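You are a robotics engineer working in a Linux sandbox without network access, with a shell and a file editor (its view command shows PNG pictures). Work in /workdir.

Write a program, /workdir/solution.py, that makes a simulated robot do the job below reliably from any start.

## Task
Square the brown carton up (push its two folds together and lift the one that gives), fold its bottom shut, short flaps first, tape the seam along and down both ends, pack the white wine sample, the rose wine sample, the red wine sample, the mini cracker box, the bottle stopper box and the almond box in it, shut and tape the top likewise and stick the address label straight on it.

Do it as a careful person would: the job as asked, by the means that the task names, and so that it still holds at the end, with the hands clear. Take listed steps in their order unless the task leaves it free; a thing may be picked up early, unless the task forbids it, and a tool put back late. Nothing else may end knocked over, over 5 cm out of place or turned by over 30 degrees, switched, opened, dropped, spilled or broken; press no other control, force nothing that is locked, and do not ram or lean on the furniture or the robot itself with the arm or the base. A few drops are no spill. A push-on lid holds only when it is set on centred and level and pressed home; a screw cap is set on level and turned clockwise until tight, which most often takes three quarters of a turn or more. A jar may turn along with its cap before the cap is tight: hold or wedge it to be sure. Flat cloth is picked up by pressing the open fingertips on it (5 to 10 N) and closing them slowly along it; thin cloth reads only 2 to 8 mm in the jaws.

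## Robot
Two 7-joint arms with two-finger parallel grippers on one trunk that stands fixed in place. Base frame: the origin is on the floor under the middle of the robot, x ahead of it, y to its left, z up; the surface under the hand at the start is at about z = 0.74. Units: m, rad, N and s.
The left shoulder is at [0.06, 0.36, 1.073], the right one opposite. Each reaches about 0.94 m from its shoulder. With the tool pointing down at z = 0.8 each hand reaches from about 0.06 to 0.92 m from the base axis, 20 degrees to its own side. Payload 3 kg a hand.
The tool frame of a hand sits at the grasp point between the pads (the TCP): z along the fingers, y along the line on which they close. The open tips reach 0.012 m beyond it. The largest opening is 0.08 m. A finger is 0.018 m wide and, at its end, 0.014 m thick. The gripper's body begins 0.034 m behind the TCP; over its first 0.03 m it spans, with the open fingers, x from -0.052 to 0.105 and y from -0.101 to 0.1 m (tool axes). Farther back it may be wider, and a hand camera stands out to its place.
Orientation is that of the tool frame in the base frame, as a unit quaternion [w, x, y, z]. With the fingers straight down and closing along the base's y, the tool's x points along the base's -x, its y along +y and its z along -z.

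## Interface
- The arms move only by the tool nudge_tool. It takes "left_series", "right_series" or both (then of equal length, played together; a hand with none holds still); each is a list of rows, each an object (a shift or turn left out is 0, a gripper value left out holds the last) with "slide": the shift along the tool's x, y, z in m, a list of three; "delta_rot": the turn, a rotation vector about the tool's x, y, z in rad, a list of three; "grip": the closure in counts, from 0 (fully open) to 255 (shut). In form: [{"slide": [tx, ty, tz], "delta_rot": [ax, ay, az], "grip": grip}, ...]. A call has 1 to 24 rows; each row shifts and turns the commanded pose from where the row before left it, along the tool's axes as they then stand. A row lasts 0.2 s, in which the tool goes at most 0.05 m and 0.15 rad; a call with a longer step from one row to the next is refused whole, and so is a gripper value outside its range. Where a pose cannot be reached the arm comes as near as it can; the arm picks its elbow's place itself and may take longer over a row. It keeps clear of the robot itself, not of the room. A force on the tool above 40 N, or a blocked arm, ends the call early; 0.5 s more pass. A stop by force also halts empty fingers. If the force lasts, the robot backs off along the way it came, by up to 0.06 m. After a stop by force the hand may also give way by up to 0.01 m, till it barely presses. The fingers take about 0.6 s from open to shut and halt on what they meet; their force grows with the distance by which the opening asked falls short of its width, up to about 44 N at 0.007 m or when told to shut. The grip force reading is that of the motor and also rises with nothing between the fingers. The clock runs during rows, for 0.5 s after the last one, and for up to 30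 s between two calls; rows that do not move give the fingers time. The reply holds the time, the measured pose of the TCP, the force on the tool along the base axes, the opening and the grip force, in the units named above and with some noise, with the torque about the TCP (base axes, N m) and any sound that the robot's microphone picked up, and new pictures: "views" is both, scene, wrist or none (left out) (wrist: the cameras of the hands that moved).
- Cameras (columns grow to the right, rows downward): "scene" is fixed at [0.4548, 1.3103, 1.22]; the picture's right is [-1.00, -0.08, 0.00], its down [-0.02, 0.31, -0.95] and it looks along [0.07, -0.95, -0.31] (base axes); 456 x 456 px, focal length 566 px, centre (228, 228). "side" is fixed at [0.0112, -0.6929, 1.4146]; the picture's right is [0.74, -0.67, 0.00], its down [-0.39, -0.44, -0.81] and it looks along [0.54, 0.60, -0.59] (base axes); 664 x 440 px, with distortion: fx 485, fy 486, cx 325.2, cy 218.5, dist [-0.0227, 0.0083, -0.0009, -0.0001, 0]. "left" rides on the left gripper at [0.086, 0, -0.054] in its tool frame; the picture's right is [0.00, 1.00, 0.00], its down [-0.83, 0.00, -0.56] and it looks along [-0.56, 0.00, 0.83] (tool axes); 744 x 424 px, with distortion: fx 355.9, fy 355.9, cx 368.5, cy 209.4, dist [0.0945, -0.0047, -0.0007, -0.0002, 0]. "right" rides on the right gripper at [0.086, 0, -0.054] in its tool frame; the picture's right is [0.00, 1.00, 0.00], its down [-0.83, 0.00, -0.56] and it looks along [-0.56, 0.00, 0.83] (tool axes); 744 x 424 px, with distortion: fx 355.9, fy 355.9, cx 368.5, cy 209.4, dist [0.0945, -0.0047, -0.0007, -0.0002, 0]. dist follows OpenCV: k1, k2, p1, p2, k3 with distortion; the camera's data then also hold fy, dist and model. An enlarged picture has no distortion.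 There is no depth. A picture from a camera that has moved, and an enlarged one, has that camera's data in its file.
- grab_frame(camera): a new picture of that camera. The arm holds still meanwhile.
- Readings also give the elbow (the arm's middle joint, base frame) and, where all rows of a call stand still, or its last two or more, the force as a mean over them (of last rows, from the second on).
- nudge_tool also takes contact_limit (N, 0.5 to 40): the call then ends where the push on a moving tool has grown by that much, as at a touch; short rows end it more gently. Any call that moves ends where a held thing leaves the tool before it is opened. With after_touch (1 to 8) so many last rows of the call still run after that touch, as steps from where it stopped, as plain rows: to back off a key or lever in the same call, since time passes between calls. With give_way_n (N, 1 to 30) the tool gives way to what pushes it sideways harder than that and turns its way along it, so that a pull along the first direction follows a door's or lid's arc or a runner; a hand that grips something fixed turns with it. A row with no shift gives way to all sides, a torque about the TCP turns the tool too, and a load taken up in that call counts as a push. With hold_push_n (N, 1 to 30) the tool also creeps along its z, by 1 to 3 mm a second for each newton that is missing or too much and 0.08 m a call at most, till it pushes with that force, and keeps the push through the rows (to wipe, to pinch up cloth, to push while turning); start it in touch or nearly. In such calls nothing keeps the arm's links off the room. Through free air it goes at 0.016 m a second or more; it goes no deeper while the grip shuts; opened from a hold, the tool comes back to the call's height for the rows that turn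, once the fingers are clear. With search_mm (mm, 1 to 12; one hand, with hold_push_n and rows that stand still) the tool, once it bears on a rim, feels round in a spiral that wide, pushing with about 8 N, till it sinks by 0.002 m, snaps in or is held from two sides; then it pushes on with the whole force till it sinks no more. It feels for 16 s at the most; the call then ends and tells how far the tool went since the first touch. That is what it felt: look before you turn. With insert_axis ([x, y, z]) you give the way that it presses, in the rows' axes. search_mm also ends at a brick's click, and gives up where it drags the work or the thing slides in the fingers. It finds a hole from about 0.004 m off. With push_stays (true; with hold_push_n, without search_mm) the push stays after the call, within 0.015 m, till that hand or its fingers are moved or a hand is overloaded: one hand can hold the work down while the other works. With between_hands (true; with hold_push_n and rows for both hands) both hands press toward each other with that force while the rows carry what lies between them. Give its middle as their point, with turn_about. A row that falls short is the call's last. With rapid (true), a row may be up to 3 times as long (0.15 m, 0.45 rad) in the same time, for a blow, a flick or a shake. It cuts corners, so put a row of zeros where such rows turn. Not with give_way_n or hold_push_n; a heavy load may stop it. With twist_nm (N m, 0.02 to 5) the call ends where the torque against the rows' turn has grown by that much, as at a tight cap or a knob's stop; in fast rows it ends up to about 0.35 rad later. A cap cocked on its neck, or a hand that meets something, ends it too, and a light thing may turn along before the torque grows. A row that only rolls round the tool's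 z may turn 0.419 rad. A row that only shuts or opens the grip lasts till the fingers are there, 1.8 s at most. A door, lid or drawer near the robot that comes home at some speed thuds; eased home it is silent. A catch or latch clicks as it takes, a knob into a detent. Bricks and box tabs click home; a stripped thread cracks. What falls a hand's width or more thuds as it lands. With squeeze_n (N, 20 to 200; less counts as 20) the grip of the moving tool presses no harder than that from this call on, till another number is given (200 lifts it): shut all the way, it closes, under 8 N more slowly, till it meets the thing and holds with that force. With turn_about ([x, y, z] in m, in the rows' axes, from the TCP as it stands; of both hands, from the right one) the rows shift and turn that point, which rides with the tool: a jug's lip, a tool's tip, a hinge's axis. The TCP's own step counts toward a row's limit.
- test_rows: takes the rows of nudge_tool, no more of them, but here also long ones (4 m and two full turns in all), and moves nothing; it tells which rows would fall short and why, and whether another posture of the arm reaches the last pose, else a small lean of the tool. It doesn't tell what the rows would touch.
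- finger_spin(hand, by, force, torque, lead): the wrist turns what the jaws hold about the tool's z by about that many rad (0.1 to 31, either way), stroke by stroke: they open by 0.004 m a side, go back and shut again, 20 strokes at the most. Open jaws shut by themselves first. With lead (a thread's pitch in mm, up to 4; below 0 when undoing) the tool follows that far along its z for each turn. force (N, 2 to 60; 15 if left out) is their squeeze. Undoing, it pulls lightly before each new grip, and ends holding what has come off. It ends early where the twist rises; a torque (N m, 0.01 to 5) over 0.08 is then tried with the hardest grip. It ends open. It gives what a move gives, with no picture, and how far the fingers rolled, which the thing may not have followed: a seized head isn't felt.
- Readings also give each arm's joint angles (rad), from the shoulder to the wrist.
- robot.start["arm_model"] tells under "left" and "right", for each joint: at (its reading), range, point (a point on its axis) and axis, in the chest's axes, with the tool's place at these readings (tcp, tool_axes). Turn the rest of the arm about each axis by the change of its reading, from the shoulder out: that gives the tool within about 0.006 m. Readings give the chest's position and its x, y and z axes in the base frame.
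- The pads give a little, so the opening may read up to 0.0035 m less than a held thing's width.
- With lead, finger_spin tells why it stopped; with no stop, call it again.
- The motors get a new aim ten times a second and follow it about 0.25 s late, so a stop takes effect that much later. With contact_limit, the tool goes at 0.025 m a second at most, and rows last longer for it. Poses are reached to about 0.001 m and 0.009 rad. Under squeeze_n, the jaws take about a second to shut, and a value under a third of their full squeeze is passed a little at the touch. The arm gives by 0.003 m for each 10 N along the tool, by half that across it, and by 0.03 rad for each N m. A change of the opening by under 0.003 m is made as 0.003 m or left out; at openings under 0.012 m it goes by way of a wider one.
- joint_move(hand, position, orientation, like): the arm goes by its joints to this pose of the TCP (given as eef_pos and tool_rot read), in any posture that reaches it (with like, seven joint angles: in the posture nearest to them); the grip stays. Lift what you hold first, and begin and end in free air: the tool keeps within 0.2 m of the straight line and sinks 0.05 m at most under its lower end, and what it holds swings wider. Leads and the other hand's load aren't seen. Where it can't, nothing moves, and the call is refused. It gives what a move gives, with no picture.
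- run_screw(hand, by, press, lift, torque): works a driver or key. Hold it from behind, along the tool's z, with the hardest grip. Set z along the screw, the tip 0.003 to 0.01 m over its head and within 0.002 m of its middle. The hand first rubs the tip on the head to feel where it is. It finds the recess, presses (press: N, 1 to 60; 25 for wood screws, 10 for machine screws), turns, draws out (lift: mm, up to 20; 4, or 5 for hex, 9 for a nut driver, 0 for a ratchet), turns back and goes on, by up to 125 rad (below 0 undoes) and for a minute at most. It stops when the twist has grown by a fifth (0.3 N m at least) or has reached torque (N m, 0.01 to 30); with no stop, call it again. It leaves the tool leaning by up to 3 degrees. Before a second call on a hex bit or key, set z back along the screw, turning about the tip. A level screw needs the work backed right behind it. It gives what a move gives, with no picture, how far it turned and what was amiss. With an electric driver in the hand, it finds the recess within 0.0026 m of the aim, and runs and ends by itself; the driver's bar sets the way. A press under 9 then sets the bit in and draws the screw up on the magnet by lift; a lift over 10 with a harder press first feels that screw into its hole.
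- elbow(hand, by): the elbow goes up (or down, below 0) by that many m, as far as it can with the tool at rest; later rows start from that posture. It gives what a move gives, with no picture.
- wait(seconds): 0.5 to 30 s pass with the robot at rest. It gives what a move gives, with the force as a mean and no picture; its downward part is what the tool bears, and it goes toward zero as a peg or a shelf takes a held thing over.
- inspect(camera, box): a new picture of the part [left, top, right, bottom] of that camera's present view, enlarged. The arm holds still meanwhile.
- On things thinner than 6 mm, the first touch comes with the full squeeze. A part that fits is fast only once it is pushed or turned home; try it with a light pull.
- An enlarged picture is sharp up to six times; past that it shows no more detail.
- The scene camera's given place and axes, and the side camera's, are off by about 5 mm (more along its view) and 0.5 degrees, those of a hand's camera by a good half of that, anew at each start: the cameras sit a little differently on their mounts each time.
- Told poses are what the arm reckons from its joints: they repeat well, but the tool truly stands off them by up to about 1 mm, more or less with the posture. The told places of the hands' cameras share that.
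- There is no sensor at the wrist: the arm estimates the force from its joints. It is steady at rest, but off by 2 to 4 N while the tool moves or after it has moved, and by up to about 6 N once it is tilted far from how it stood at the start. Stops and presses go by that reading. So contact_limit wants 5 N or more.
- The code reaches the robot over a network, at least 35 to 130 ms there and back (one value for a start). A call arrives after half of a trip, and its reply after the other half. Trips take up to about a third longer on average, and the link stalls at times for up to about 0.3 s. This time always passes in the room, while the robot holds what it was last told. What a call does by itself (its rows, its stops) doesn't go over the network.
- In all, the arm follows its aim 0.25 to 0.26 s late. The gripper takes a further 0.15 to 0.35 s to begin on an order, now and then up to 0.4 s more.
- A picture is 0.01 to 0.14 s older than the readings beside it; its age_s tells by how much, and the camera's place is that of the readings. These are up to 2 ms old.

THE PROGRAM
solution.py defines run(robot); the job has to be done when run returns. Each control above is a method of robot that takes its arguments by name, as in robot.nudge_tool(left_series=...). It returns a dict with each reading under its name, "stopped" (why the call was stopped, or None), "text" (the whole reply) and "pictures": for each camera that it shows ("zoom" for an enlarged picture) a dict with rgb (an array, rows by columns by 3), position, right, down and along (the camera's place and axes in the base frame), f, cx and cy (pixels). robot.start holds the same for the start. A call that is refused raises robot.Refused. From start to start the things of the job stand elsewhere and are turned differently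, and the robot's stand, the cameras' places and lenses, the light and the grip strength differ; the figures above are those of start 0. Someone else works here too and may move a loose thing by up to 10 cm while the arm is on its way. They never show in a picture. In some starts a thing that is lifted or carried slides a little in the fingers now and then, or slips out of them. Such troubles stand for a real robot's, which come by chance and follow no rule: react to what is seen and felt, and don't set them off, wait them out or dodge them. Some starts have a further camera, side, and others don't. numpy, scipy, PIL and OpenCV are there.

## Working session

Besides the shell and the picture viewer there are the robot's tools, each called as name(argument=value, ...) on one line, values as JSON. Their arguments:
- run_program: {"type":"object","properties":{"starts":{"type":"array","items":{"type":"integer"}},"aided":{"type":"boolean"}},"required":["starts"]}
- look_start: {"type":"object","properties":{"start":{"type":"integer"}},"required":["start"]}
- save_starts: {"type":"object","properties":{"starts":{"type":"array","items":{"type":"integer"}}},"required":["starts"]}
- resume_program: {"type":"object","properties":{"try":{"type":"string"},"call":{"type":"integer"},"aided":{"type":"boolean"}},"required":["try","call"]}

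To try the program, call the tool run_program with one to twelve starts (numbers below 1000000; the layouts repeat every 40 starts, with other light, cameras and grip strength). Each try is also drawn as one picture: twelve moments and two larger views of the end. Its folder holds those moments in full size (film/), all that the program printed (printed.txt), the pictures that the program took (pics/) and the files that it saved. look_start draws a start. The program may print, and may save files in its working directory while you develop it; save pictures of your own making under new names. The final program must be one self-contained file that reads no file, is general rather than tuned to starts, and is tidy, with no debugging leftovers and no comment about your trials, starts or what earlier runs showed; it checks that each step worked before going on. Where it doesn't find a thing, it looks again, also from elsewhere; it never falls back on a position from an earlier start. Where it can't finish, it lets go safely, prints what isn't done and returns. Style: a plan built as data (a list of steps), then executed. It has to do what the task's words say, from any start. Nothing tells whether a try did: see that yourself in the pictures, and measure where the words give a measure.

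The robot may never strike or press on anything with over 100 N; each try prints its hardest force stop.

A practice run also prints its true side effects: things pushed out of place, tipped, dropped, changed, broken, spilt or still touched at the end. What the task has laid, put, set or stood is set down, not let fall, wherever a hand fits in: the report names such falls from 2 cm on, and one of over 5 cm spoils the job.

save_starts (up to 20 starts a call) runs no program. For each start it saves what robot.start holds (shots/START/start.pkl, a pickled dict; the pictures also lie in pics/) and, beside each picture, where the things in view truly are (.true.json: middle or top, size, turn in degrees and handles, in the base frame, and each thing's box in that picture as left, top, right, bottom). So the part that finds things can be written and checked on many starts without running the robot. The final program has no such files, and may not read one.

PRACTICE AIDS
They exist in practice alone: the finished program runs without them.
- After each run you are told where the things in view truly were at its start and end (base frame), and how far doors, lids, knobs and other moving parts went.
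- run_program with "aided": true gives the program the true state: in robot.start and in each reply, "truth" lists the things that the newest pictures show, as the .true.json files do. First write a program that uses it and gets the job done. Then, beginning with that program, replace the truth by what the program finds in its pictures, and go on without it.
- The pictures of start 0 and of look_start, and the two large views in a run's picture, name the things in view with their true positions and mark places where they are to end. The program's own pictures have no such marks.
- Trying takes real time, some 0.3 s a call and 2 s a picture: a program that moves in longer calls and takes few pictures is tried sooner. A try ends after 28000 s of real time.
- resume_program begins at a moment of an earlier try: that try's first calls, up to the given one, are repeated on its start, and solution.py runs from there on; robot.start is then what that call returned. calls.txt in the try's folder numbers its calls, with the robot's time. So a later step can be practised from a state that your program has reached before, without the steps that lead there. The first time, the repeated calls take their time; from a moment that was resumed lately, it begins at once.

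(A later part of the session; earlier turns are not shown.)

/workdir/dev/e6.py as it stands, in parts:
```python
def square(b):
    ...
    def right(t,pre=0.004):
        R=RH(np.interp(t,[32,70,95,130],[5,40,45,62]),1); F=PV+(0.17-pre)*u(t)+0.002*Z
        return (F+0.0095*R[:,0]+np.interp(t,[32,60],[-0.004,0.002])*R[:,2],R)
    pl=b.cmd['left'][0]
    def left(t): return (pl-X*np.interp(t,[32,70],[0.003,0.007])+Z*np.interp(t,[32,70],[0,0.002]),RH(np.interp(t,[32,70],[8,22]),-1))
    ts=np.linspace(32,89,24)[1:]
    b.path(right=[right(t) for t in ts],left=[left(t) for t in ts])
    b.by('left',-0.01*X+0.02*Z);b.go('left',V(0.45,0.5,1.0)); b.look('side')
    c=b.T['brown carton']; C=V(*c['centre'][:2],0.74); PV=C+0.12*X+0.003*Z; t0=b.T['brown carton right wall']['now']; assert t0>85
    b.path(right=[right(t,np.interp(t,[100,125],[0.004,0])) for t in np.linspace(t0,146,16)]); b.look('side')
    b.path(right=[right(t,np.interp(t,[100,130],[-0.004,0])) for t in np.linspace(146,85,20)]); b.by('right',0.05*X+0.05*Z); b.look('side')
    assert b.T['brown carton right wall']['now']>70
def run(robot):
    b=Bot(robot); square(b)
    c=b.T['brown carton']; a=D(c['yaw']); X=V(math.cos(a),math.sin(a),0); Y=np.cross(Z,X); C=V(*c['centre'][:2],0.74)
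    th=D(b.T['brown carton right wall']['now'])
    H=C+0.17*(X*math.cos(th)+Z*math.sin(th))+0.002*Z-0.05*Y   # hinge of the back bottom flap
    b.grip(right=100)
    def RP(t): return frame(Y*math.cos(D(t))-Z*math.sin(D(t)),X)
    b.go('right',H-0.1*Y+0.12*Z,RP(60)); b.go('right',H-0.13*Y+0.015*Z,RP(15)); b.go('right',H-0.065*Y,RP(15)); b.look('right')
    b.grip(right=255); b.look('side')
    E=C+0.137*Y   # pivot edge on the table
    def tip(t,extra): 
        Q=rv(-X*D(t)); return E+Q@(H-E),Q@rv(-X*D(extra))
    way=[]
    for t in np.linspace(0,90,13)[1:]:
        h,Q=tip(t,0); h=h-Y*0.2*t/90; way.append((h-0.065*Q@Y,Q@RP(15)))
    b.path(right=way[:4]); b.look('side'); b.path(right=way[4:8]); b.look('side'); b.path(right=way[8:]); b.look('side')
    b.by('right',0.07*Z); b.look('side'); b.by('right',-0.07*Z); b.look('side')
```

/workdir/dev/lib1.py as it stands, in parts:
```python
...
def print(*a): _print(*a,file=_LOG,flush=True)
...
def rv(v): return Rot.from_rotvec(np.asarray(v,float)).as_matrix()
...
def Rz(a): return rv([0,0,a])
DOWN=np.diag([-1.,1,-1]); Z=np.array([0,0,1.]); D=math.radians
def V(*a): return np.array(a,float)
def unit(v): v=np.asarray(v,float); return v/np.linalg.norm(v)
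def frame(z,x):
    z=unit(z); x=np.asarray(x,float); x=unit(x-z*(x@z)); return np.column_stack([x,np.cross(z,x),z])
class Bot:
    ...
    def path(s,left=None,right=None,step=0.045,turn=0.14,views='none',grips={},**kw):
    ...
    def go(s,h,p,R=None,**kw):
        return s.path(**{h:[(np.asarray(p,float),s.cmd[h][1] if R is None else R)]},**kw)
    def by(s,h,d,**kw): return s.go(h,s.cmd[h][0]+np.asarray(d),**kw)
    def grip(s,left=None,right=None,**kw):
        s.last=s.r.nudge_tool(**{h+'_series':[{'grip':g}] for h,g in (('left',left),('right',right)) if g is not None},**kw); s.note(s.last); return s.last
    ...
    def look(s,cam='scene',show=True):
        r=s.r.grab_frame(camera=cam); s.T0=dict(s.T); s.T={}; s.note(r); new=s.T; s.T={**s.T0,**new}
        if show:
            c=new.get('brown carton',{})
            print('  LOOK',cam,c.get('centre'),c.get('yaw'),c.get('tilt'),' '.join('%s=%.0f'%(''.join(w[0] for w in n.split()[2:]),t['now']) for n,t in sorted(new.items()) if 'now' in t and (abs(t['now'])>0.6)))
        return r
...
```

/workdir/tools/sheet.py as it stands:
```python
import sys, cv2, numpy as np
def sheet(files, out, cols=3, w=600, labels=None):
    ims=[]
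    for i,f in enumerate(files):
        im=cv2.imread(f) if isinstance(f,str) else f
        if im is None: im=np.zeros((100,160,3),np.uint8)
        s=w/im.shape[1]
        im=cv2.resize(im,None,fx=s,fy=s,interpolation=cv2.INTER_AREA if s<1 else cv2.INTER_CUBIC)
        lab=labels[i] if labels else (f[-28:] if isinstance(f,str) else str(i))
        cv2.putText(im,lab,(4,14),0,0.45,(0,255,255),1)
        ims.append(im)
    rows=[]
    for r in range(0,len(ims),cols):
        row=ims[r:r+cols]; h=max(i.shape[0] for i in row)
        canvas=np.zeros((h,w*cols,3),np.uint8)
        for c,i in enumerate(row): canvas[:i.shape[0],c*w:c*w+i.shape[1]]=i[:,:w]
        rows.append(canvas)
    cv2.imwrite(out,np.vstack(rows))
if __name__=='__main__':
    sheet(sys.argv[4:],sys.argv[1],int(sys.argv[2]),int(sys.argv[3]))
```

View /workdir/view/a.png

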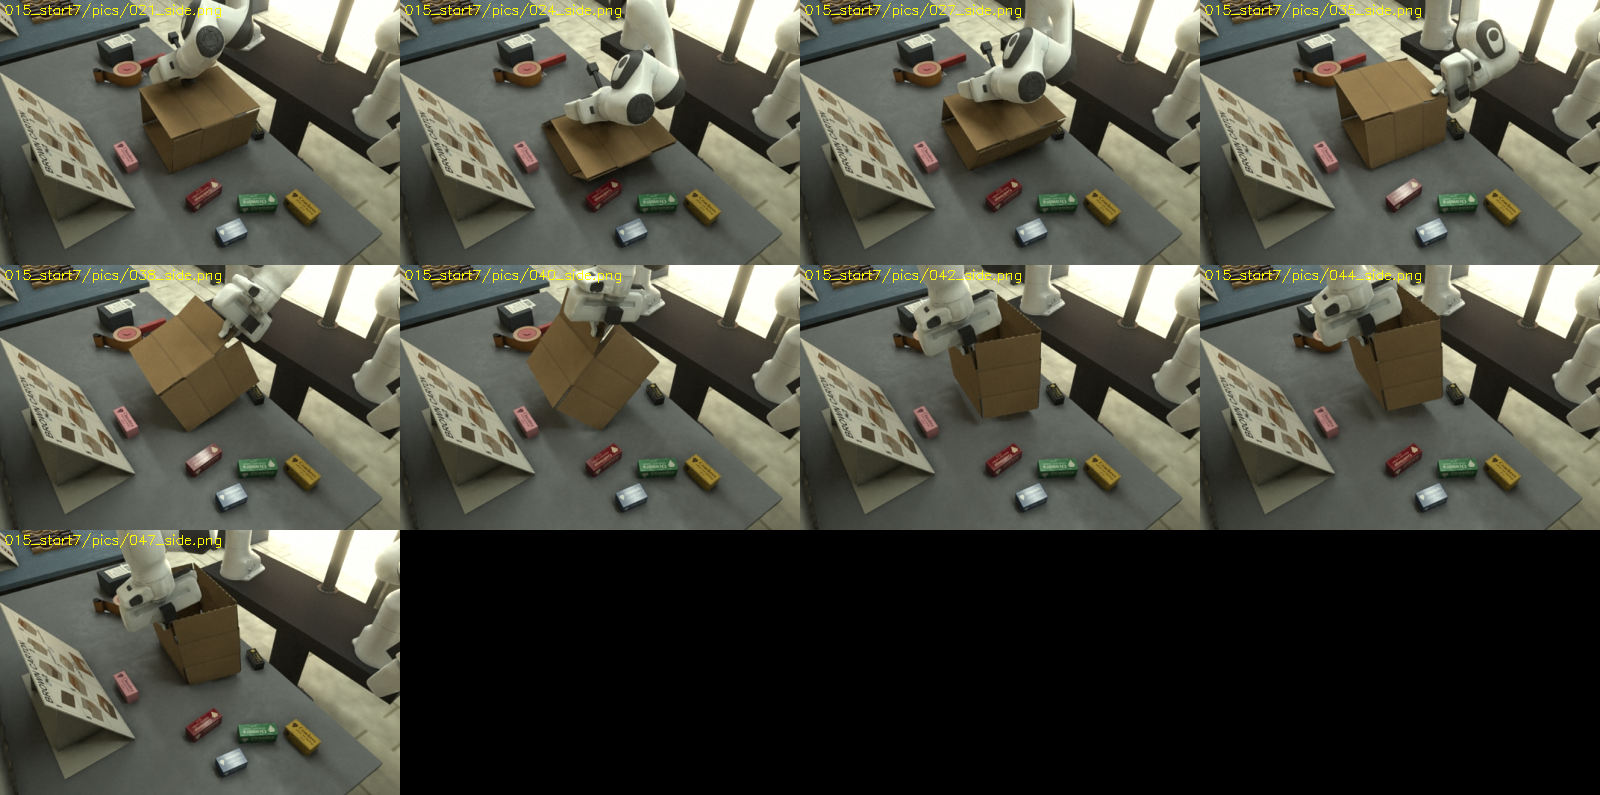

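```bash
cd /workdir
python3 - <<'EOF'
s=open('dev/e6.py').read()
s=s[:s.index("def run(robot)")]
s=s.replace("np.interp(t,[32,70,95,130],[5,40,45,62])","np.interp(t,[32,70,95],[5,40,45])")
i=s.index("    b.path(right=[right(t,np.interp(t,[100,125]")
s=s[:i]+"""    def over(t,pre): p,R=right(t,pre); return p+X*0.17*0.6*(math.cos(D(t0))-math.cos(D(t))),R
    b.path(right=[over(t,np.interp(t,[100,125],[0.004,0.002])) for t in np.linspace(t0,134,12)]); b.look('side')
    b.r.wait(seconds=3)
    c=b.T['brown carton']; C=V(*c['centre'][:2],0.74); PV=C+0.12*X+0.003*Z
    b.path(right=[right(t,np.interp(t,[100,130],[-0.003,0])) for t in np.linspace(132,75,20)]); b.by('right',0.05*X+0.05*Z); b.look('side')
    assert b.T['brown carton right wall']['now']>70
def stand(b,goal):
    c=b.T['brown carton']; a=D(c['yaw']); X=V(math.cos(a),math.sin(a),0); Y=np.cross(Z,X); C=V(*c['centre'][:2],0.74)
    th=D(b.T['brown carton right wall']['now'])
    H=C+0.17*(X*math.cos(th)+Z*math.sin(th))+0.002*Z-0.05*Y   # hinge of the back bottom flap
    b.grip(right=100)
    def RP(t): return frame(Y*math.cos(D(t))-Z*math.sin(D(t)),X)
    b.go('right',H-0.1*Y+0.12*Z,RP(60)); b.go('right',H-0.13*Y+0.01*Z,RP(5)); b.go('right',H-0.065*Y,RP(5),step=0.02)
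    b.grip(right=255); b.look('side')
    E=C+0.137*Y   # pivot edge on the table
    way=[]
    for t in np.linspace(0,90,13)[1:]:
        Q=rv(-X*D(t)); h=E+Q@(H-E)-Y*0.2*t/90+0.025*Z*t/90; way.append((h-0.065*Q@Y,Q@RP(5-5*t/90)))
    b.path(right=way); b.look('side')
    p=goal+V(0.02,-0.083,0); p[2]=0.74+0.187+0.065
    b.go('right',p+0.025*Z,DOWN); b.look('side')
    b.go('right',p-0.01*Z,step=0.003,contact_limit=6); b.look('side')
    b.grip(right=100); b.by('right',0.15*Z); b.look('side'); b.look('right')
def run(robot):
    b=Bot(robot); square(b); stand(b,V(0.58,0,0))
    for n,t in b.T.items():
        if 'carton' in n: print(n,{k:v for k,v in t.items() if k in ('centre','pivot','axis','now','handles')})
"""
open('dev/e6.py','w').write(s)
EOF
cat dev/lib1.py dev/e6.py > solution.py
```

```text
(no output)
```

run_program(starts=[7], aided=true)

```text
start 7: the program ran to its end; ended at 59 s after 39 calls; force stops 0; side effects: none; picture: runs/016_start7/film.png
truly, at the start (base frame, m): brown carton middle [0.593, 0.024, 0.742], turned -100.0 degrees; white wine sample middle [0.623, 0.329, 0.758], turned -35.0 degrees; brown carton inside top [0.549, 0.032, 0.828], turned -100.0 degrees; rose wine sample middle [0.821, -0.024, 0.758], turned 86.0 degrees; red wine sample middle [0.719, 0.226, 0.758], turned 1.0 degrees; mini cracker box middle [0.539, 0.413, 0.757], turned 88.0 degrees; bottle stopper box middle [0.423, 0.128, 0.756], turned 70.0 degrees; almond box middle [0.734, 0.352, 0.755], turned 167.0 degrees; address label middle [0.539, -0.576, 0.815], turned -90.0 degrees; brown carton back wall middle [0.563, -0.143, 0.752], turned to 178.0 degrees (shut 90.0, open 0.0); brown carton right wall middle [0.557, -0.178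, 0.745], turned to 2.0 degrees (shut 90.0, open 0.0); brown carton back bottom flap middle [0.471, -0.126, 0.752], turned to 0.0 degrees (shut 90.0, open 0.0); brown carton right bottom flap middle [0.468, -0.161, 0.745], turned to -0.0 degrees (shut 90.0, open 0.0); brown carton back top flap middle [0.655, -0.16, 0.752], turned to 0.0 degrees (shut 90.0, open 0.0); brown carton right top flap middle [0.645, -0.193, 0.745], turned to -0.0 degrees (shut 90.0, open 0.0); brown carton left bottom flap middle [0.511, 0.075, 0.749], turned to 0.0 degrees (shut 90.0, open 0.0)
truly, at the end (base frame, m): brown carton middle [0.624, 0.09, 0.876], turned -180.0 degrees; white wine sample middle [0.623, 0.332, 0.758], turned -34.0 degrees; brown carton inside top [0.624, 0.003, 0.921], turned -180.0 degrees; rose wine sample middle [0.821, -0.024, 0.758], turned 86.0 degrees; red wine sample middle [0.719, 0.226, 0.758], turned 1.0 degrees; mini cracker box middle [0.539, 0.413, 0.757], turned 88.0 degrees; bottle stopper box middle [0.423, 0.128, 0.756], turned 70.0 degrees; almond box middle [0.734, 0.352, 0.755], turned 167.0 degrees; address label middle [0.539, -0.576, 0.815], turned -90.0 degrees; brown carton back bottom flap middle [0.599, -0.082, 0.97], turned to 0.2 degrees (shut 90.0, open 0.0); brown carton right bottom flap middle [0.49, 0.004, 0.966], turned to -0.0 degrees (shut 90.0, open 0.0); brown carton left bottom flap middle [0.734, 0.004, 0.966], turned to 0.0 degrees (shut 90.0, open 0.0); brown carton front bottom flap middle [0.624, 0.09, 0.97], turned to 0.0 degrees (shut 90.0, open 0.0); brown carton back wall middle [0.599, -0.082, 0.876], turned to 98.6 degrees (shut 90.0, open 0.0); brown carton right wall middle [0.49, 0.004, 0.876], turned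 to 81.4 degrees (shut 90.0, open 0.0); brown carton left wall middle [0.734, 0.004, 0.876], turned to 81.4 degrees (shut 90.0, open 0.0)
truly, parts that move: brown carton back wall turns from 90 (shut) to 0 (open) degrees: 178 at the start, 45.3 to 178 on the way, 98.6 at the end; brown carton right wall turns from 90 (shut) to 0 (open) degrees: 2 at the start, 2 to 134.7 on the way, 81.4 at the end; brown carton back bottom flap turns from 90 (shut) to 0 (open) degrees: 0 at the start, -2.9 to 0.2 on the way, 0.2 at the end; brown carton right bottom flap turns from 90 (shut) to 0 (open) degrees: -0 at the start, -0 to -0 on the way, -0 at the end; brown carton back top flap turns from 90 (shut) to 0 (open) degrees: 0 at the start, 0 to 0 on the way, 0 at the end; brown carton right top flap turns from 90 (shut) to 0 (open) degrees: -0 at the start, -0 to -0 on the way, -0 at the end; brown carton left bottom flap turns from 90 (shut) to 0 (open) degrees: 0 at the start, 0 to 0 on the way, 0 at the end; brown carton left wall turns from 90 (shut) to 0 (open) degrees: 2 at the start, 2 to 100.5 on the way, 81.4 at the end
```

```bash
cd /workdir; R=$(ls -d runs/*|tail -1); tail -n +10 $R/log.txt | cut -c1-200; python3 tools/sheet.py view/a.png 4 400 $(ls $R/pics/*.png | tail -n 8)
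```

```text
  LOOK side [0.588, 0.007, 0.742] -100.0 0 bw=80 rw=100
 29.0 r [ 0.5766 -0.056   0.8724] err [-0.2  0.8  1.2] 0.003 F [0.2, 2.2, 4.5] w 0.049  
  LOOK side [0.579, -0.042, 0.742] -100.0 0 bw=45 rw=135
 37.2 r [ 0.5482 -0.2131  0.9174] err [-0.7 -0.5  0.6] 0.005 F [-1.2, 2.6, 1.0] w 0.049  
 39.0 r [ 0.5405 -0.2612  0.9669] err [0.3 0.7 0.1] 0.003 F [-2.3, 2.2, 1.1] w 0.049  
  LOOK side [0.579, -0.042, 0.742] -100.0 0 bw=95 rw=85
 42.8 r [ 0.4278 -0.031   1.032 ] err [-0.8  0.1  0.7] 0.006 F [0.2, -1.3, 0.8] w 0.049  
 44.8 r [ 0.3987 -0.0267  0.9219] err [-0.4 -0.8  0.6] 0.005 F [-2.0, -1.3, 4.6] w 0.049  
 46.1 r [ 0.4622 -0.0379  0.9119] err [-0.9 -0.7  0.6] 0.005 F [-1.8, -0.1, 5.3] w 0.049  
  LOOK side [0.579, -0.042, 0.742] -100.0 0 bw=95 lw=85 rw=85
 50.6 r [ 0.682  -0.0756  1.0181] err [-1.   0.4  1.1] 0.010 F [0.0, -0.3, -0.4] w 0.0035  
  LOOK side [0.52, -0.026, 0.892] -100.0 86 bbf=-3 bw=97 lw=83 rw=83
 53.3 r [ 0.5997 -0.0835  1.0177] err [-0.3 -0.5  0.7] 0.007 F [0.2, -0.3, 0.0] w 0.0035  
  LOOK side [0.623, 0.086, 0.894] -180.0 87 bbf=-3 bw=98 lw=82 rw=82
 56.2 r [ 0.5999 -0.0828  0.992 ] err [-0.1  0.2 10. ] 0.009 F [0.1, -0.1, 0.5] w 0.0035   row 11 (right hand):  changed by as much as was asked; the
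  LOOK side [0.624, 0.09, 0.877] -180.0 90 bw=98 lw=82 rw=82
 59.1 r [ 0.6001 -0.083   1.1427] err [ 0.2 -0.2  0.7] 0.010 F [0.2, -0.1, -0.1] w 0.049  
  LOOK side [0.624, 0.09, 0.876] -180.0 90 bw=99 lw=81 rw=81
  LOOK right [0.624, 0.09, 0.876] -180.0 90 bw=99 lw=81 rw=81
brown carton {'centre': [0.624, 0.09, 0.876]}
brown carton inside {}
brown carton back wall {'centre': [0.599, -0.082, 0.876], 'axis': [0.0, 0.0, 1.0], 'pivot': [0.479, -0.08, 0.876], 'now': 98.6}
brown carton right wall {'centre': [0.49, 0.004, 0.876], 'axis': [0.0, 0.0, 1.0], 'pivot': [0.504, 0.088, 0.876], 'now': 81.4}
brown carton back bottom flap {'centre': [0.599, -0.082, 0.97], 'handles': [[0.56, -0.082, 1.005]], 'axis': [-1.0, 0.0, 0.0], 'pivot': [0.599, -0.082, 0.927], 'now': 0.2}
brown carton right bottom flap {'centre': [0.49, 0.004, 0.966], 'handles': [[0.494, 0.031, 1.001]], 'axis': [0.15, 0.99, 0.0], 'pivot': [0.49, 0.004, 0.923], 'now': -0.0}
brown carton back top flap {'centre': [0.599, -0.082, 0.783], 'handles': [[0.599, -0.082, 0.748]], 'axis': [1.0, 0.0, 0.0], 'pivot': [0.599, -0.082, 0.826], 'now': 0.0}
brown carton right top flap {'centre': [0.644, -0.185, 0.828], 'handles': [[0.679, -0.192, 0.828]], 'axis': [-0.02, -0.09, 1.0], 'pivot': [0.602, -0.178, 0.828], 'now': -0.0}
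brown carton left bottom flap {'centre': [0.734, 0.004, 0.966], 'handles': [[0.73, -0.023, 1.001]], 'axis': [-0.15, -0.99, 0.0], 'pivot': [0.734, 0.004, 0.923], 'now': 0.0}
brown carton left wall {'centre': [0.734, 0.004, 0.876], 'axis': [0.0, 0.0, 1.0], 'pivot': [0.719, -0.08, 0.876], 'now': 81.4}
brown carton left top flap {'centre': [0.7, 0.125, 0.827], 'handles': [[0.735, 0.119, 0.827]], 'axis': [-0.03, -0.17, -0.99], 'pivot': [0.658, 0.132, 0.827], 'now': 0.0}
brown carton front top flap {'centre': [0.671, -0.059, 0.742], 'handles': [[0.705, -0.065, 0.742]], 'axis': [-0.18, -0.98, 0.0], 'pivot': [0.629, -0.051, 0.742], 'now': 0.0}
brown carton front bottom flap {'centre': [0.624, 0.09, 0.97], 'handles': [[0.663, 0.09, 1.005]], 'axis': [1.0, 0.0, 0.0], 'pivot': [0.624, 0.09, 0.927], 'now': 0.0}
```

View /workdir/view/a.png

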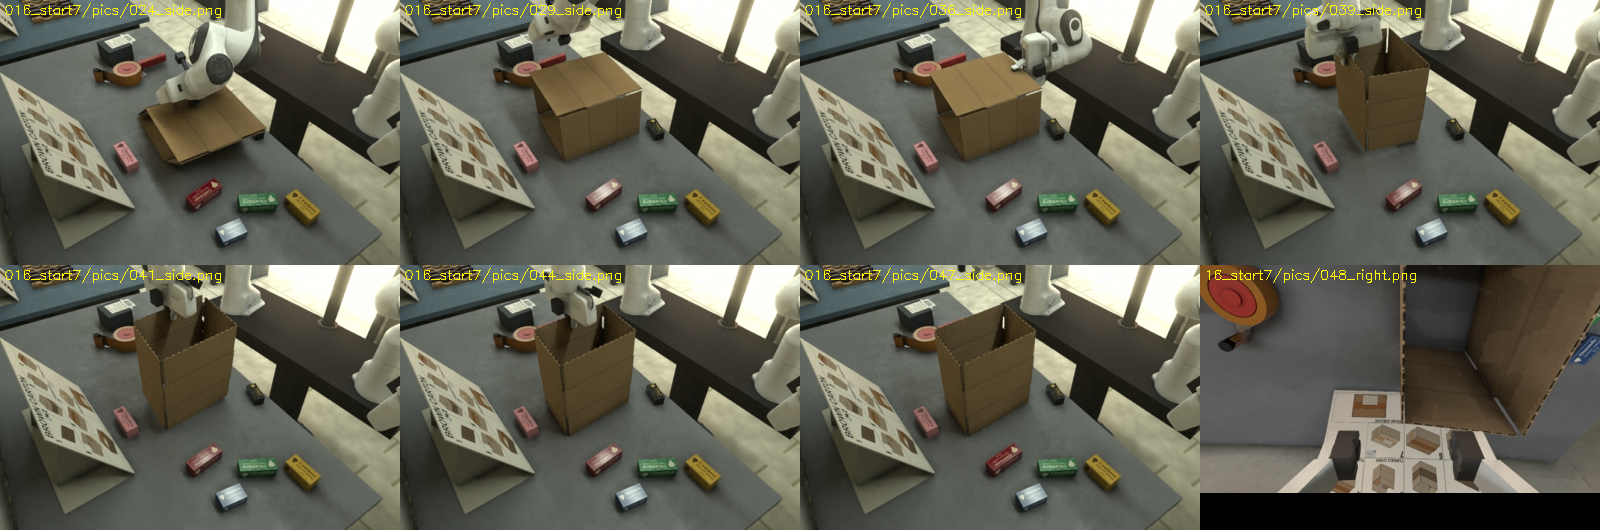

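```bash
cd /workdir
grep -n "" runs/016_start7/calls.txt | sed -n '30,39p' | cut -d: -f2 | tr '\n' ';'
cat > dev/e7.py <<'EOF'
def boxframe(b,end='bottom'):
    P={s:V(*b.T['brown carton %s %s flap'%(s,end)]['pivot']) for s in ('front','back','left','right')}
    A={s:unit(b.T['brown carton %s %s flap'%(s,end)]['axis']) for s in P}
    O=(P['front']+P['back'])/2; S=A['front']*np.sign(A['front']@V(-1,1,0)); return O,S,np.cross(S,Z),P,A
def run(robot):
    b=Bot(robot)
    R=Rz(D(-45))@DOWN; W=V(1,1,0)/2**.5; S=np.cross(Z,W)
    p=V(0.56,-0.03,0.74+0.187+0.065)-0.086*W+0.012*S
    b.go('right',p+0.025*Z,R)
    b.go('right',p-0.01*Z,step=0.003,contact_limit=6)
    b.grip(right=0); b.by('right',0.1*Z); b.look('side'); b.look('scene')
    O,S,W,P,A=boxframe(b); print(O,S)
    def tip(h,al,rho):
        s=1 if h=='left' else -1
        H=O+s*0.1205*S-0.004*Z
        n=-s*S*math.cos(D(al))-Z*math.sin(D(al)); u=Z*math.cos(D(al))-s*S*math.sin(D(al))
        c=H+rho*u-0.002*n
        return c+s*S*np.interp(al,[80,110],[0.054,0.042])+0.012*Z+0.0265*W, frame(-Z,-W)
    hs=('left','right')
    b.path(**{h:[(tip(h,-15,0.06)[0]+0.1*Z,frame(-Z,-W)),tip(h,-15,0.06)] for h in hs}); b.look('side')
    def sweep(a0,a1,rho=0.05):
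        b.path(**{h:[tip(h,a,np.interp(a,[0,40],[0.06,rho])) for a in np.linspace(a0,a1,int(abs(a1-a0)/8)+2)[1:]] for h in hs})
    sweep(-15,45); b.look('side'); sweep(45,90); b.look('side'); sweep(90,10); b.look('side')
    sweep(10,90); robot.wait(seconds=5); sweep(90,10); b.look('side')
    sweep(10,130); b.look('side'); sweep(130,30); b.look('side')
    sweep(30,130); robot.wait(seconds=5); sweep(130,30); b.look('side'); robot.wait(seconds=10); b.look('side')
EOF
cat dev/lib1.py dev/e7.py > solution.py
```

```text
30 50.6 s nudge_tool;31 50.7 s grab_frame;32 53.3 s nudge_tool;33 53.4 s grab_frame;34 56.2 s nudge_tool;35 56.3 s grab_frame;36 57.7 s nudge_tool;37 59.1 s nudge_tool;38 59.2 s grab_frame;39 59.3 s grab_frame;
```

resume_program(try="016_start7", call=31, aided=true)

```text
start 7: the program ran to its end; ended at 114 s after 28 calls; force stops 0; side effects: none; picture: runs/017_start7/film.png
truly, at the start (base frame, m): brown carton middle [0.593, 0.024, 0.742], turned -100.0 degrees; white wine sample middle [0.623, 0.329, 0.758], turned -35.0 degrees; brown carton inside top [0.549, 0.032, 0.828], turned -100.0 degrees; rose wine sample middle [0.821, -0.024, 0.758], turned 86.0 degrees; red wine sample middle [0.719, 0.226, 0.758], turned 1.0 degrees; mini cracker box middle [0.539, 0.413, 0.757], turned 88.0 degrees; bottle stopper box middle [0.423, 0.128, 0.756], turned 70.0 degrees; almond box middle [0.734, 0.352, 0.755], turned 167.0 degrees; address label middle [0.539, -0.576, 0.815], turned -90.0 degrees; brown carton back wall middle [0.563, -0.143, 0.752], turned to 178.0 degrees (shut 90.0, open 0.0); brown carton right wall middle [0.557, -0.178, 0.745], turned to 2.0 degrees (shut 90.0, open 0.0); brown carton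 back bottom flap middle [0.471, -0.126, 0.752], turned to 0.0 degrees (shut 90.0, open 0.0); brown carton right bottom flap middle [0.468, -0.161, 0.745], turned to -0.0 degrees (shut 90.0, open 0.0); brown carton back top flap middle [0.655, -0.16, 0.752], turned to 0.0 degrees (shut 90.0, open 0.0); brown carton right top flap middle [0.645, -0.193, 0.745], turned to -0.0 degrees (shut 90.0, open 0.0); brown carton left bottom flap middle [0.511, 0.075, 0.749], turned to 0.0 degrees (shut 90.0, open 0.0)
truly, at the end (base frame, m): brown carton middle [0.617, 0.034, 0.876], turned 135.0 degrees; white wine sample middle [0.623, 0.332, 0.758], turned -34.0 degrees; rose wine sample middle [0.821, -0.024, 0.758], turned 86.0 degrees; red wine sample middle [0.719, 0.226, 0.758], turned 1.0 degrees; mini cracker box middle [0.539, 0.413, 0.757], turned 88.0 degrees; bottle stopper box middle [0.423, 0.128, 0.756], turned 70.0 degrees; almond box middle [0.734, 0.352, 0.755], turned 167.0 degrees; address label middle [0.539, -0.576, 0.815], turned -90.0 degrees; brown carton right bottom flap middle [0.497, 0.029, 0.929], turned to 82.2 degrees (shut 90.0, open 0.0); brown carton left bottom flap middle [0.612, -0.08, 0.932], turned to 78.8 degrees (shut 90.0, open 0.0); brown carton right wall middle [0.467, 0.06, 0.876], turned to 87.8 degrees (shut 90.0, open 0.0); brown carton left wall middle [0.641, -0.111, 0.876], turned to 87.8 degrees (shut 90.0, open 0.0); brown carton front bottom flap middle [0.618, 0.035, 0.97], turned to -1.5 degrees (shut 90.0, open 0.0); brown carton back bottom flap middle [0.49, -0.086, 0.97], turned to -1.5 degrees (shut 90.0, open 0.0); brown carton right top flap middle [0.468, 0.06, 0.787], turned to 0.0 degrees (shut 90.0, open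 0.0); brown carton left top flap middle [0.641, -0.111, 0.787], turned to -0.0 degrees (shut 90.0, open 0.0)
truly, parts that move: brown carton back wall turns from 90 (shut) to 0 (open) degrees: 178 at the start, 45.3 to 178 on the way, 99.1 at the end; brown carton right wall turns from 90 (shut) to 0 (open) degrees: 2 at the start, 2 to 134.7 on the way, 87.8 at the end; brown carton back bottom flap turns from 90 (shut) to 0 (open) degrees: 0 at the start, -3.3 to 0.6 on the way, -1.5 at the end; brown carton right bottom flap turns from 90 (shut) to 0 (open) degrees: -0 at the start, -0 to 138.1 on the way, 82.2 at the end; brown carton back top flap turns from 90 (shut) to 0 (open) degrees: 0 at the start, 0 to 0 on the way, 0 at the end; brown carton right top flap turns from 90 (shut) to 0 (open) degrees: -0 at the start, -0 to -0 on the way, 0 at the end; brown carton left bottom flap turns from 90 (shut) to 0 (open) degrees: 0 at the start, 0 to 132.4 on the way, 78.8 at the end; brown carton left wall turns from 90 (shut) to 0 (open) degrees: 2 at the start, 2 to 100.5 on the way, 87.8 at the end
```

```bash
cd /workdir; R=$(ls -d runs/*|tail -1); cat $R/log.txt | cut -c1-200; python3 tools/sheet.py view/a.png 4 400 $(ls $R/pics/*side.png | tail -n 8)
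```

```text
 54.5 r [ 0.4909 -0.0817  1.0183] err [0.2 0.6 1.3] 0.014 F [1.2, -0.3, -0.6] w 0.0035  
 57.4 r [ 0.4902 -0.0816  0.9931] err [-0.5  0.7 11.1] 0.008 F [-0.2, -0.2, 0.5] w 0.0035   row 12 (right hand):  changed by as much as was asked; the
 60.2 r [ 0.4909 -0.0823  1.093 ] err [ 0.7 -0.7 -0.1] 0.000 F [-0.5, 0.9, -1.3] w 0.08  
  LOOK side [0.629, 0.022, 0.876] 135.0 90 bw=99 lw=81 rw=81
  LOOK scene [0.629, 0.022, 0.876] 135.0 90 bw=99 lw=81 rw=81
[ 0.559 -0.029  0.927] [-0.7071  0.7071 -0.    ]
 65.3 l [0.4413 0.1252 0.9921] err [-0.7 -0.3 -0.3] 0.002 F [-0.6, -0.8, 1.0] w 0.049  
 65.3 r [ 0.7132 -0.1466  0.9918] err [-0.3 -0.6 -0.6] 0.006 F [0.3, 0.4, -0.3] w 0.08  
  LOOK side [0.629, 0.022, 0.876] 135.0 90 lw=81 rw=81
 67.6 l [0.4784 0.089  0.9754] err [ 0.1 -0.1  3.6] 0.013 F [-5.4, 0.1, 10.9] w 0.0486  
 67.6 r [ 0.6787 -0.1098  0.9772] err [ 1.6 -0.1  5.4] 0.019 F [3.4, -0.4, 9.5] w 0.0797  
  LOOK side [0.621, 0.032, 0.876] 136.0 90 bbf=-3 fbf=-3 lbf=34 lw=82 rbf=34 rw=82
 69.5 l [0.4954 0.076  0.9429] err [2.9 1.1 5.9] 0.028 F [2.8, 2.2, 15.1] w 0.0493  
 69.5 r [ 0.6635 -0.0975  0.9431] err [ 0.6 -2.   6.1] 0.023 F [-1.0, -7.0, 13.6] w 0.0794  
  LOOK side [0.619, 0.034, 0.876] 135.0 90 fbf=-4 lbf=80 lw=87 rbf=80 rw=87
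 72.4 l [0.4597 0.108  0.9911] err [-0.3  0.5 -0.9] 0.003 F [0.2, -2.0, -1.3] w 0.049  
 72.4 r [ 0.6957 -0.1294  0.9901] err [ 0.2 -1.4 -1.9] 0.004 F [-0.8, 1.3, -0.8] w 0.08  
  LOOK side [0.619, 0.034, 0.876] 135.0 90 bbf=-2 fbf=-2 lbf=40 lw=87 rbf=39 rw=87
 75.3 l [0.4919 0.0761 0.9377] err [-0.6  1.2  0.7] 0.003 F [-4.5, 1.7, 5.1] w 0.0483  
 75.3 r [ 0.6643 -0.0977  0.938 ] err [ 1.4 -2.2  1. ] 0.005 F [4.3, -2.7, 4.4] w 0.0794  
 83.8 l [0.4598 0.1073 0.991 ] err [-0.2 -0.2 -1. ] 0.002 F [0.2, -2.3, -1.5] w 0.049  
 83.8 r [ 0.6957 -0.1288  0.9902] err [ 0.2 -0.8 -1.8] 0.002 F [0.2, 1.1, -0.7] w 0.08  
  LOOK side [0.618, 0.034, 0.876] 135.0 90 bbf=-2 fbf=-2 lbf=51 lw=88 rbf=51 rw=88
 87.7 l [0.4917 0.0761 0.9056] err [ 0.9 -0.6  1.2] 0.009 F [1.0, -3.0, 4.5] w 0.0493  
 87.7 r [ 0.6638 -0.0972  0.9048] err [-0.9 -0.   0.4] 0.010 F [-2.2, 1.4, 5.7] w 0.08  
  LOOK side [0.618, 0.034, 0.876] 135.0 90 fbf=-2 lbf=132 lw=88 rbf=138 rw=88
 91.0 l [0.4716 0.0958 0.9807] err [-0.1  0.  -0.8] 0.003 F [-0.5, -1.7, -1.8] w 0.049  
 91.0 r [ 0.6835 -0.1172  0.9804] err [-0.3 -0.9 -1.1] 0.003 F [-0.7, -0.3, -1.4] w 0.08  
  LOOK side [0.618, 0.034, 0.876] 135.0 90 bbf=-2 fbf=-2 lbf=68 lw=88 rbf=72 rw=88
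 94.3 l [0.4916 0.0759 0.9055] err [ 0.8 -0.8  1.1] 0.008 F [0.3, -2.2, 4.9] w 0.0493  
 94.3 r [ 0.6641 -0.0967  0.905 ] err [-0.6  0.5  0.6] 0.007 F [-0.1, 1.7, 4.8] w 0.08  
 103.0 l [0.4716 0.0956 0.9805] err [-0.1 -0.2 -1. ] 0.002 F [-0.3, -2.3, -1.0] w 0.049  
 103.0 r [ 0.6839 -0.117   0.9803] err [ 0.1 -0.7 -1.2] 0.003 F [0.1, 0.2, -1.1] w 0.08  
  LOOK side [0.617, 0.034, 0.876] 135.0 90 bbf=-2 fbf=-2 lbf=79 lw=88 rbf=82 rw=88
  LOOK side [0.617, 0.034, 0.876] 135.0 90 bbf=-2 fbf=-2 lbf=79 lw=88 rbf=82 rw=88
```

View /workdir/view/a.png

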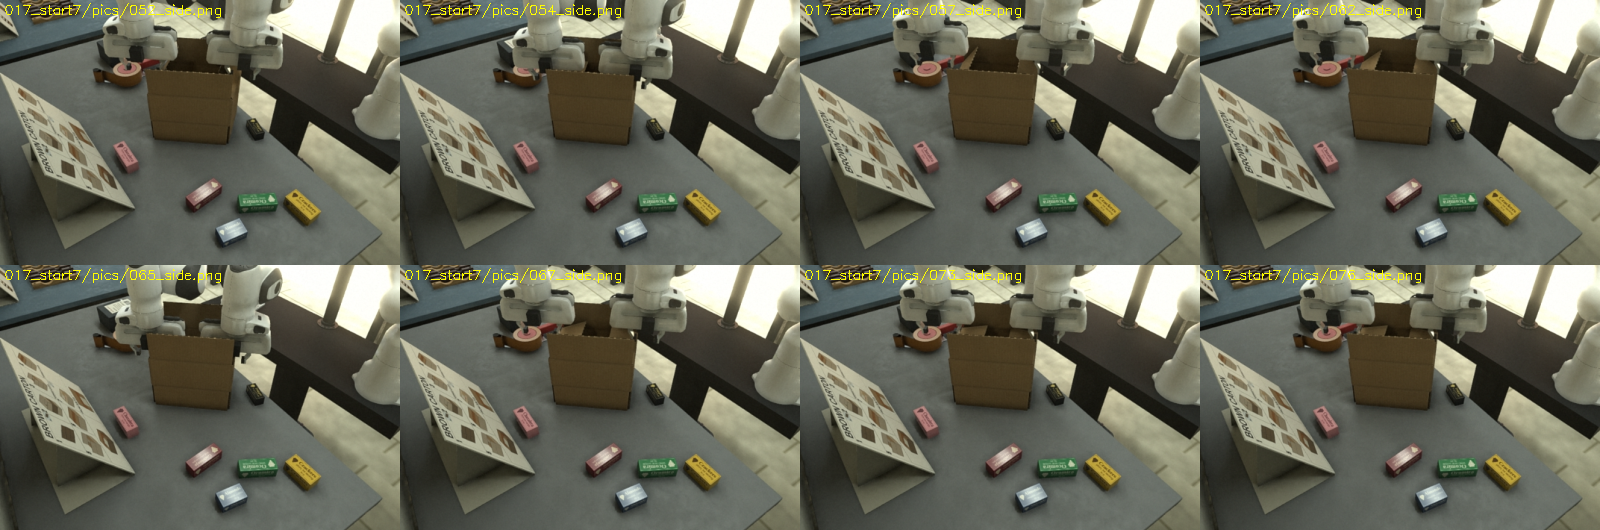

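```bash
cd /workdir
tail -2 runs/017_start7/calls.txt
cat > dev/common.py <<'EOF'
def boxframe(b,end='bottom'):
    P={s:V(*b.T['brown carton %s %s flap'%(s,end)]['pivot']) for s in ('front','back')}
    A=unit(b.T['brown carton front %s flap'%end]['axis'])
    O=(P['front']+P['back'])/2; S=A*np.sign(A@V(-1,1,0)); return O,S,np.cross(S,Z)
hs=('left','right')
EOF
cat > dev/e8.py <<'EOF'
def run(robot):
    b=Bot(robot); b.look('scene'); b.look('side')
    O,S,W=boxframe(b); print(O,S); b.grip(0,0)
    def tip(h,al,rho):
        w=W if h=='left' else -W
        t=D(np.interp(al,[0,70],[10,30]))
        R=frame(-Z*math.cos(t)-w*math.sin(t),w)
        n=-w*math.cos(D(al))-Z*math.sin(D(al)); u=Z*math.cos(D(al))-w*math.sin(D(al))
        c=O+0.086*w+rho*u-0.002*n
        return c-0.012*R[:,2]+0.009*R[:,0]*np.interp(al,[55,70],[1,-1])*1+(0*Z), R
    def tip(h,al,rho):
        w=W if h=='left' else -W
        t=D(np.interp(al,[0,70],[10,30]))
        R=frame(-Z*math.cos(t)-w*math.sin(t),w)
        n=-w*math.cos(D(al))-Z*math.sin(D(al)); u=Z*math.cos(D(al))-w*math.sin(D(al))
        c=O+0.086*w+rho*u-0.002*n
        p=c-0.012*R[:,2]; return p-n*0.009*abs(n@R[:,0]),R
    b.path(**{h:[(b.cmd[h][0]+0.1*Z,b.cmd[h][1])] for h in hs})
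    b.go('left',O+0.2*W+0.17*Z+0.12*S,frame(-Z,S)); b.go('right',O-0.15*W+0.17*Z-0.05*S,frame(-Z,-W))
    b.path(**{h:[(tip(h,-15,0.06)[0]+0.1*Z,tip(h,-15,0.06)[1]),tip(h,-15,0.06)] for h in hs}); b.look('side')
    def sweep(a0,a1,rho=0.055):
        b.path(**{h:[tip(h,a,np.interp(a,[0,40],[0.06,rho])) for a in np.linspace(a0,a1,int(abs(a1-a0)/6)+2)[1:]] for h in hs})
    sweep(-15,30); b.look('side'); sweep(30,60); b.look('side'); sweep(60,90); b.look('side'); robot.wait(seconds=5); sweep(90,20); b.look('side')
    b.path(**{h:[(b.cmd[h][0]+0.1*Z,b.cmd[h][1])] for h in hs})
    G=V(0.57,-0.406,0.769); a=D(-3); gx=V(math.cos(a),math.sin(a),0); gy=np.cross(Z,gx)
    p=G-0.05*gx-0.018*gy; R=frame(-Z,-gx)
    b.go('right',p+0.25*Z,R); b.go('right',p+0.06*Z,R); b.go('right',p-0.004*Z,R,step=0.01); b.grip(right=255); b.look('right')
    b.by('right',0.1*Z,step=0.01); b.look('right'); print(b.T['red tape gun'],b.last['right_torque'],b.last['right_gripper_force']); b.look('side')
EOF
cat dev/lib1.py dev/common.py dev/e8.py > solution.py
```

```text
58 113.7 s wait
59 113.8 s grab_frame
```

resume_program(try="017_start7", call=57, aided=true)

```text
start 7: the program ran to its end; ended at 139 s after 26 calls; force stops 5, the hardest at 64 N; side effects: parcel gun is still touched; picture: runs/018_start7/film.png
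truly, at the start (base frame, m): brown carton middle [0.593, 0.024, 0.742], turned -100.0 degrees; white wine sample middle [0.623, 0.329, 0.758], turned -35.0 degrees; brown carton inside top [0.549, 0.032, 0.828], turned -100.0 degrees; rose wine sample middle [0.821, -0.024, 0.758], turned 86.0 degrees; red wine sample middle [0.719, 0.226, 0.758], turned 1.0 degrees; mini cracker box middle [0.539, 0.413, 0.757], turned 88.0 degrees; bottle stopper box middle [0.423, 0.128, 0.756], turned 70.0 degrees; almond box middle [0.734, 0.352, 0.755], turned 167.0 degrees; address label middle [0.539, -0.576, 0.815], turned -90.0 degrees; brown carton back wall middle [0.563, -0.143, 0.752], turned to 178.0 degrees (shut 90.0, open 0.0); brown carton right wall middle [0.557, -0.178, 0.745], turned to 2.0 degrees (shut 90.0, open 0.0); brown carton back bottom flap middle [0.471, -0.126, 0.752], turned to 0.0 degrees (shut 90.0, open 0.0); brown carton right bottom flap middle [0.468, -0.161, 0.745], turned to -0.0 degrees (shut 90.0, open 0.0); brown carton back top flap middle [0.655, -0.16, 0.752], turned to 0.0 degrees (shut 90.0, open 0.0); brown carton right top flap middle [0.645, -0.193, 0.745], turned to -0.0 degrees (shut 90.0, open 0.0); brown carton left bottom flap middle [0.511, 0.075, 0.749], turned to 0.0 degrees (shut 90.0, open 0.0)
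truly, at the end (base frame, m): brown carton middle [0.624, 0.051, 0.876], turned 136.0 degrees; white wine sample middle [0.623, 0.332, 0.758], turned -34.0 degrees; rose wine sample middle [0.821, -0.024, 0.758], turned 86.0 degrees; red wine sample middle [0.719, 0.226, 0.758], turned 1.0 degrees; mini cracker box middle [0.539, 0.413, 0.757], turned 88.0 degrees; bottle stopper box middle [0.423, 0.128, 0.756], turned 70.0 degrees; almond box middle [0.734, 0.352, 0.755], turned 167.0 degrees; address label middle [0.539, -0.576, 0.815], turned -90.0 degrees; red tape gun middle [0.57, -0.406, 0.868], turned -3.0 degrees; brown carton front bottom flap middle [0.623, 0.05, 0.97], turned to 2.3 degrees (shut 90.0, open 0.0); label feeder middle [0.565, -0.576, 0.777], turned -90.0 degrees; brown carton left bottom flap middle [0.621, -0.065, 0.932], turned to 78.6 degrees (shut 90.0, open 0.0); brown carton right bottom flap middle [0.506, 0.044, 0.929], turned to 82.0 degrees (shut 90.0, open 0.0); brown carton back bottom flap middle [0.504, -0.072, 0.97], turned to 2.5 degrees (shut 90.0, open 0.0); brown carton right wall middle [0.475, 0.073, 0.876], turned to 89.4 degrees (shut 90.0, open 0.0); brown carton left wall middle [0.652, -0.095, 0.876], turned to 89.4 degrees (shut 90.0, open 0.0)
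truly, parts that move: brown carton back wall turns from 90 (shut) to 0 (open) degrees: 178 at the start, 89.8 to 178 on the way, 90.6 at the end; brown carton right wall turns from 90 (shut) to 0 (open) degrees: 2 at the start, 2 to 90.2 on the way, 89.4 at the end; brown carton back bottom flap turns from 90 (shut) to 0 (open) degrees: 0 at the start, -3.3 to 13.6 on the way, 2.5 at the end; brown carton right bottom flap turns from 90 (shut) to 0 (open) degrees: -0 at the start, -0 to 138.1 on the way, 82 at the end; brown carton back top flap turns from 90 (shut) to 0 (open) degrees: 0 at the start, 0 to 0 on the way, 0 at the end; brown carton right top flap turns from 90 (shut) to 0 (open) degrees: -0 at the start, -0 to -0 on the way, 0 at the end; brown carton left bottom flap turns from 90 (shut) to 0 (open) degrees: 0 at the start, 0 to 132.4 on the way, 78.6 at the end; brown carton front bottom flap turns from 90 (shut) to 0 (open) degrees: 0 at the start, -4.3 to 13.5 on the way, 2.3 at the end
```

```bash
cd /workdir; R=$(ls -d runs/*|tail -1); cat $R/log.txt | cut -c1-250; python3 tools/sheet.py view/a.png 4 400 $(ls $R/pics/*.png | tail -n 8)
```

```text
  LOOK scene [0.617, 0.034, 0.876] 135.0 90 bbf=-2 fbf=-2 lbf=79 lw=88 rbf=82 rw=88
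  LOOK side [0.617, 0.034, 0.876] 135.0 90 bbf=-2 fbf=-2 lbf=79 lw=88 rbf=82 rw=88
[ 0.554  -0.0255  0.927 ] [-0.7121  0.7021 -0.    ]
 105.9 l [0.4716 0.0959 1.0814] err [0.2 0.  0.6] 0.003 F [-0.2, -0.1, -1.9] w 0.08  
 105.9 r [ 0.6837 -0.1171  1.0799] err [-0.3  0.3 -0.4] 0.003 F [0.0, -0.7, -1.4] w 0.08  
 108.9 l [0.6091 0.2011 1.0967] err [ 0.1 -0.1 -0.3] 0.005 F [-1.7, -2.3, -0.8] w 0.08  
 111.3 r [ 0.4854 -0.1668  1.0973] err [1.1 0.6 0.3] 0.005 F [0.4, 0.3, -1.4] w 0.08  
 114.8 l [0.6343 0.056  0.9932] err [ 0.1  0.2 -0.7] 0.005 F [-0.6, -0.6, 0.2] w 0.08  
 114.8 r [ 0.474  -0.1057  0.9945] err [0.2 1.1 0.6] 0.006 F [-0.6, -0.2, 0.1] w 0.08  
  LOOK side [0.617, 0.034, 0.876] 135.0 90 bbf=-2 bw=92 fbf=-2 lbf=79 lw=88 rbf=82 rw=88
 117.3 l [0.6176 0.0427 0.9998] err [15.4 19.4  8.7] 0.041 F [3.4, 2.6, 1.4] w 0.08 [-2.0, -0.555, 2.293, 1.67, 0.695, 1.295, -2.265]  row 8 (right hand):  passed its limit at 44 N (the reading
 117.3 r [ 0.4982 -0.0837  0.9941] err [-7.6 -9.4  3. ] 0.031 F [-2.8, -4.9, 1.8] w 0.08 [0.328, -0.087, 0.232, 2.478, 0.204, 0.471, -0.396]  row 8 (right hand):  passed its limit at 44 N (the reading
  LOOK side [0.618, 0.041, 0.876] 135.0 90 bbf=14 bw=90 fbf=12 lbf=79 lw=90 rbf=82 rw=90
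 118.5 l [0.6199 0.0462 0.9995] err [34.3 39.6 32.2] 0.170 F [4.6, 2.7, 0.9] w 0.08 [-2.009, -0.564, 2.286, 1.663, 0.717, 1.314, -2.279]  row 2 (right hand):  passed its limit at 64 N (the reading
 118.5 r [ 0.501  -0.0831  0.9894] err [-21.4 -25.5  22.1] 0.163 F [-3.8, -4.6, 1.8] w 0.08 [0.33, -0.075, 0.23, 2.485, 0.227, 0.436, -0.422]  row 2 (right hand):  passed its limit at 64 N (the reading
  LOOK side [0.62, 0.044, 0.876] 136.0 90 bbf=13 bw=90 fbf=12 lbf=79 lw=90 rbf=82 rw=90
 119.5 l [0.6205 0.048  0.9964] err [40.5 47.2 52.5] 0.167 F [2.8, 3.3, 2.9] w 0.08 [-2.039, -0.574, 2.295, 1.655, 0.768, 1.347, -2.314]  row 2 (right hand):  passed its limit at 64 N (the reading
 119.5 r [ 0.4988 -0.0857  0.9837] err [-29.2 -33.9  39.8] 0.186 F [-2.0, -4.0, 0.9] w 0.08 [0.339, -0.073, 0.225, 2.513, 0.286, 0.387, -0.48]  row 2 (right hand):  passed its limit at 64 N (the reading
  LOOK side [0.62, 0.046, 0.876] 136.0 90 bbf=11 bw=90 fbf=12 lbf=79 lw=90 rbf=82 rw=90
 126.2 l [0.6207 0.0513 0.9898] err [11.7 21.  -6. ] 0.107 F [2.4, 2.5, 1.1] w 0.08 [-2.051, -0.586, 2.297, 1.658, 0.794, 1.356, -2.328]  row 2 (right hand):  passed its limit at 53 N (the reading
 126.2 r [ 0.4978 -0.0854  0.9709] err [ -1.2  -4.1 -24.9] 0.093 F [-4.1, -5.2, 2.7] w 0.08 [0.349, -0.047, 0.225, 2.532, 0.356, 0.326, -0.545]  row 2 (right hand):  passed its limit at 53 N (the reading
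  LOOK side [0.621, 0.049, 0.876] 136.0 90 bbf=10 bw=90 fbf=14 lbf=79 lw=90 rbf=82 rw=90
 127.5 l [0.6197 0.0511 1.0882] err [-1.  -0.2 -1.6] 0.003 F [-2.7, -1.2, -1.3] w 0.08  
 127.5 r [ 0.4997 -0.084   1.0711] err [1.9 1.4 0.2] 0.003 F [-0.1, 0.5, -0.3] w 0.08  
 129.9 r [ 0.5196 -0.4205  1.0192] err [0.5 0.9 0.2] 0.006 F [0.4, 2.3, -0.3] w 0.08  
 132.2 r [ 0.5186 -0.4205  0.8292] err [-0.5  0.9  0.2] 0.004 F [-0.6, 0.2, 0.3] w 0.08  
 134.2 r [ 0.5192 -0.4209  0.778 ] err [ 0.1  0.5 13. ] 0.006 F [-0.5, 0.9, 1.3] w 0.08   row 7 (right hand):  passed its limit at 40 N (the reading
  LOOK right [0.624, 0.051, 0.876] 136.0 90 bbf=2 fbf=2 lbf=79 lw=89 rbf=82 rw=89
 138.3 r [ 0.5184 -0.4208  0.8778] err [-0.8  0.1 -0.2] 0.008 F [-0.6, 0.3, -5.9] w 0.0221  
  LOOK right [0.624, 0.051, 0.876] 136.0 90 bbf=2 fbf=2 lbf=79 lw=89 rbf=82 rw=89
{'name': 'red tape gun', 'centre': [0.57, -0.406, 0.868], 'size': [0.307, 0.125, 0.058], 'yaw': -3.0, 'tilt': 0, 'foot_top_z': [0.838, 0.898], 'handles': [[0.475, -0.418, 0.869]]} [-0.18, 0.33, -0.21] 29.1
  LOOK side [0.624, 0.051, 0.876] 136.0 90 bbf=2 fbf=2 lbf=79 lw=89 rbf=82 rw=89
```

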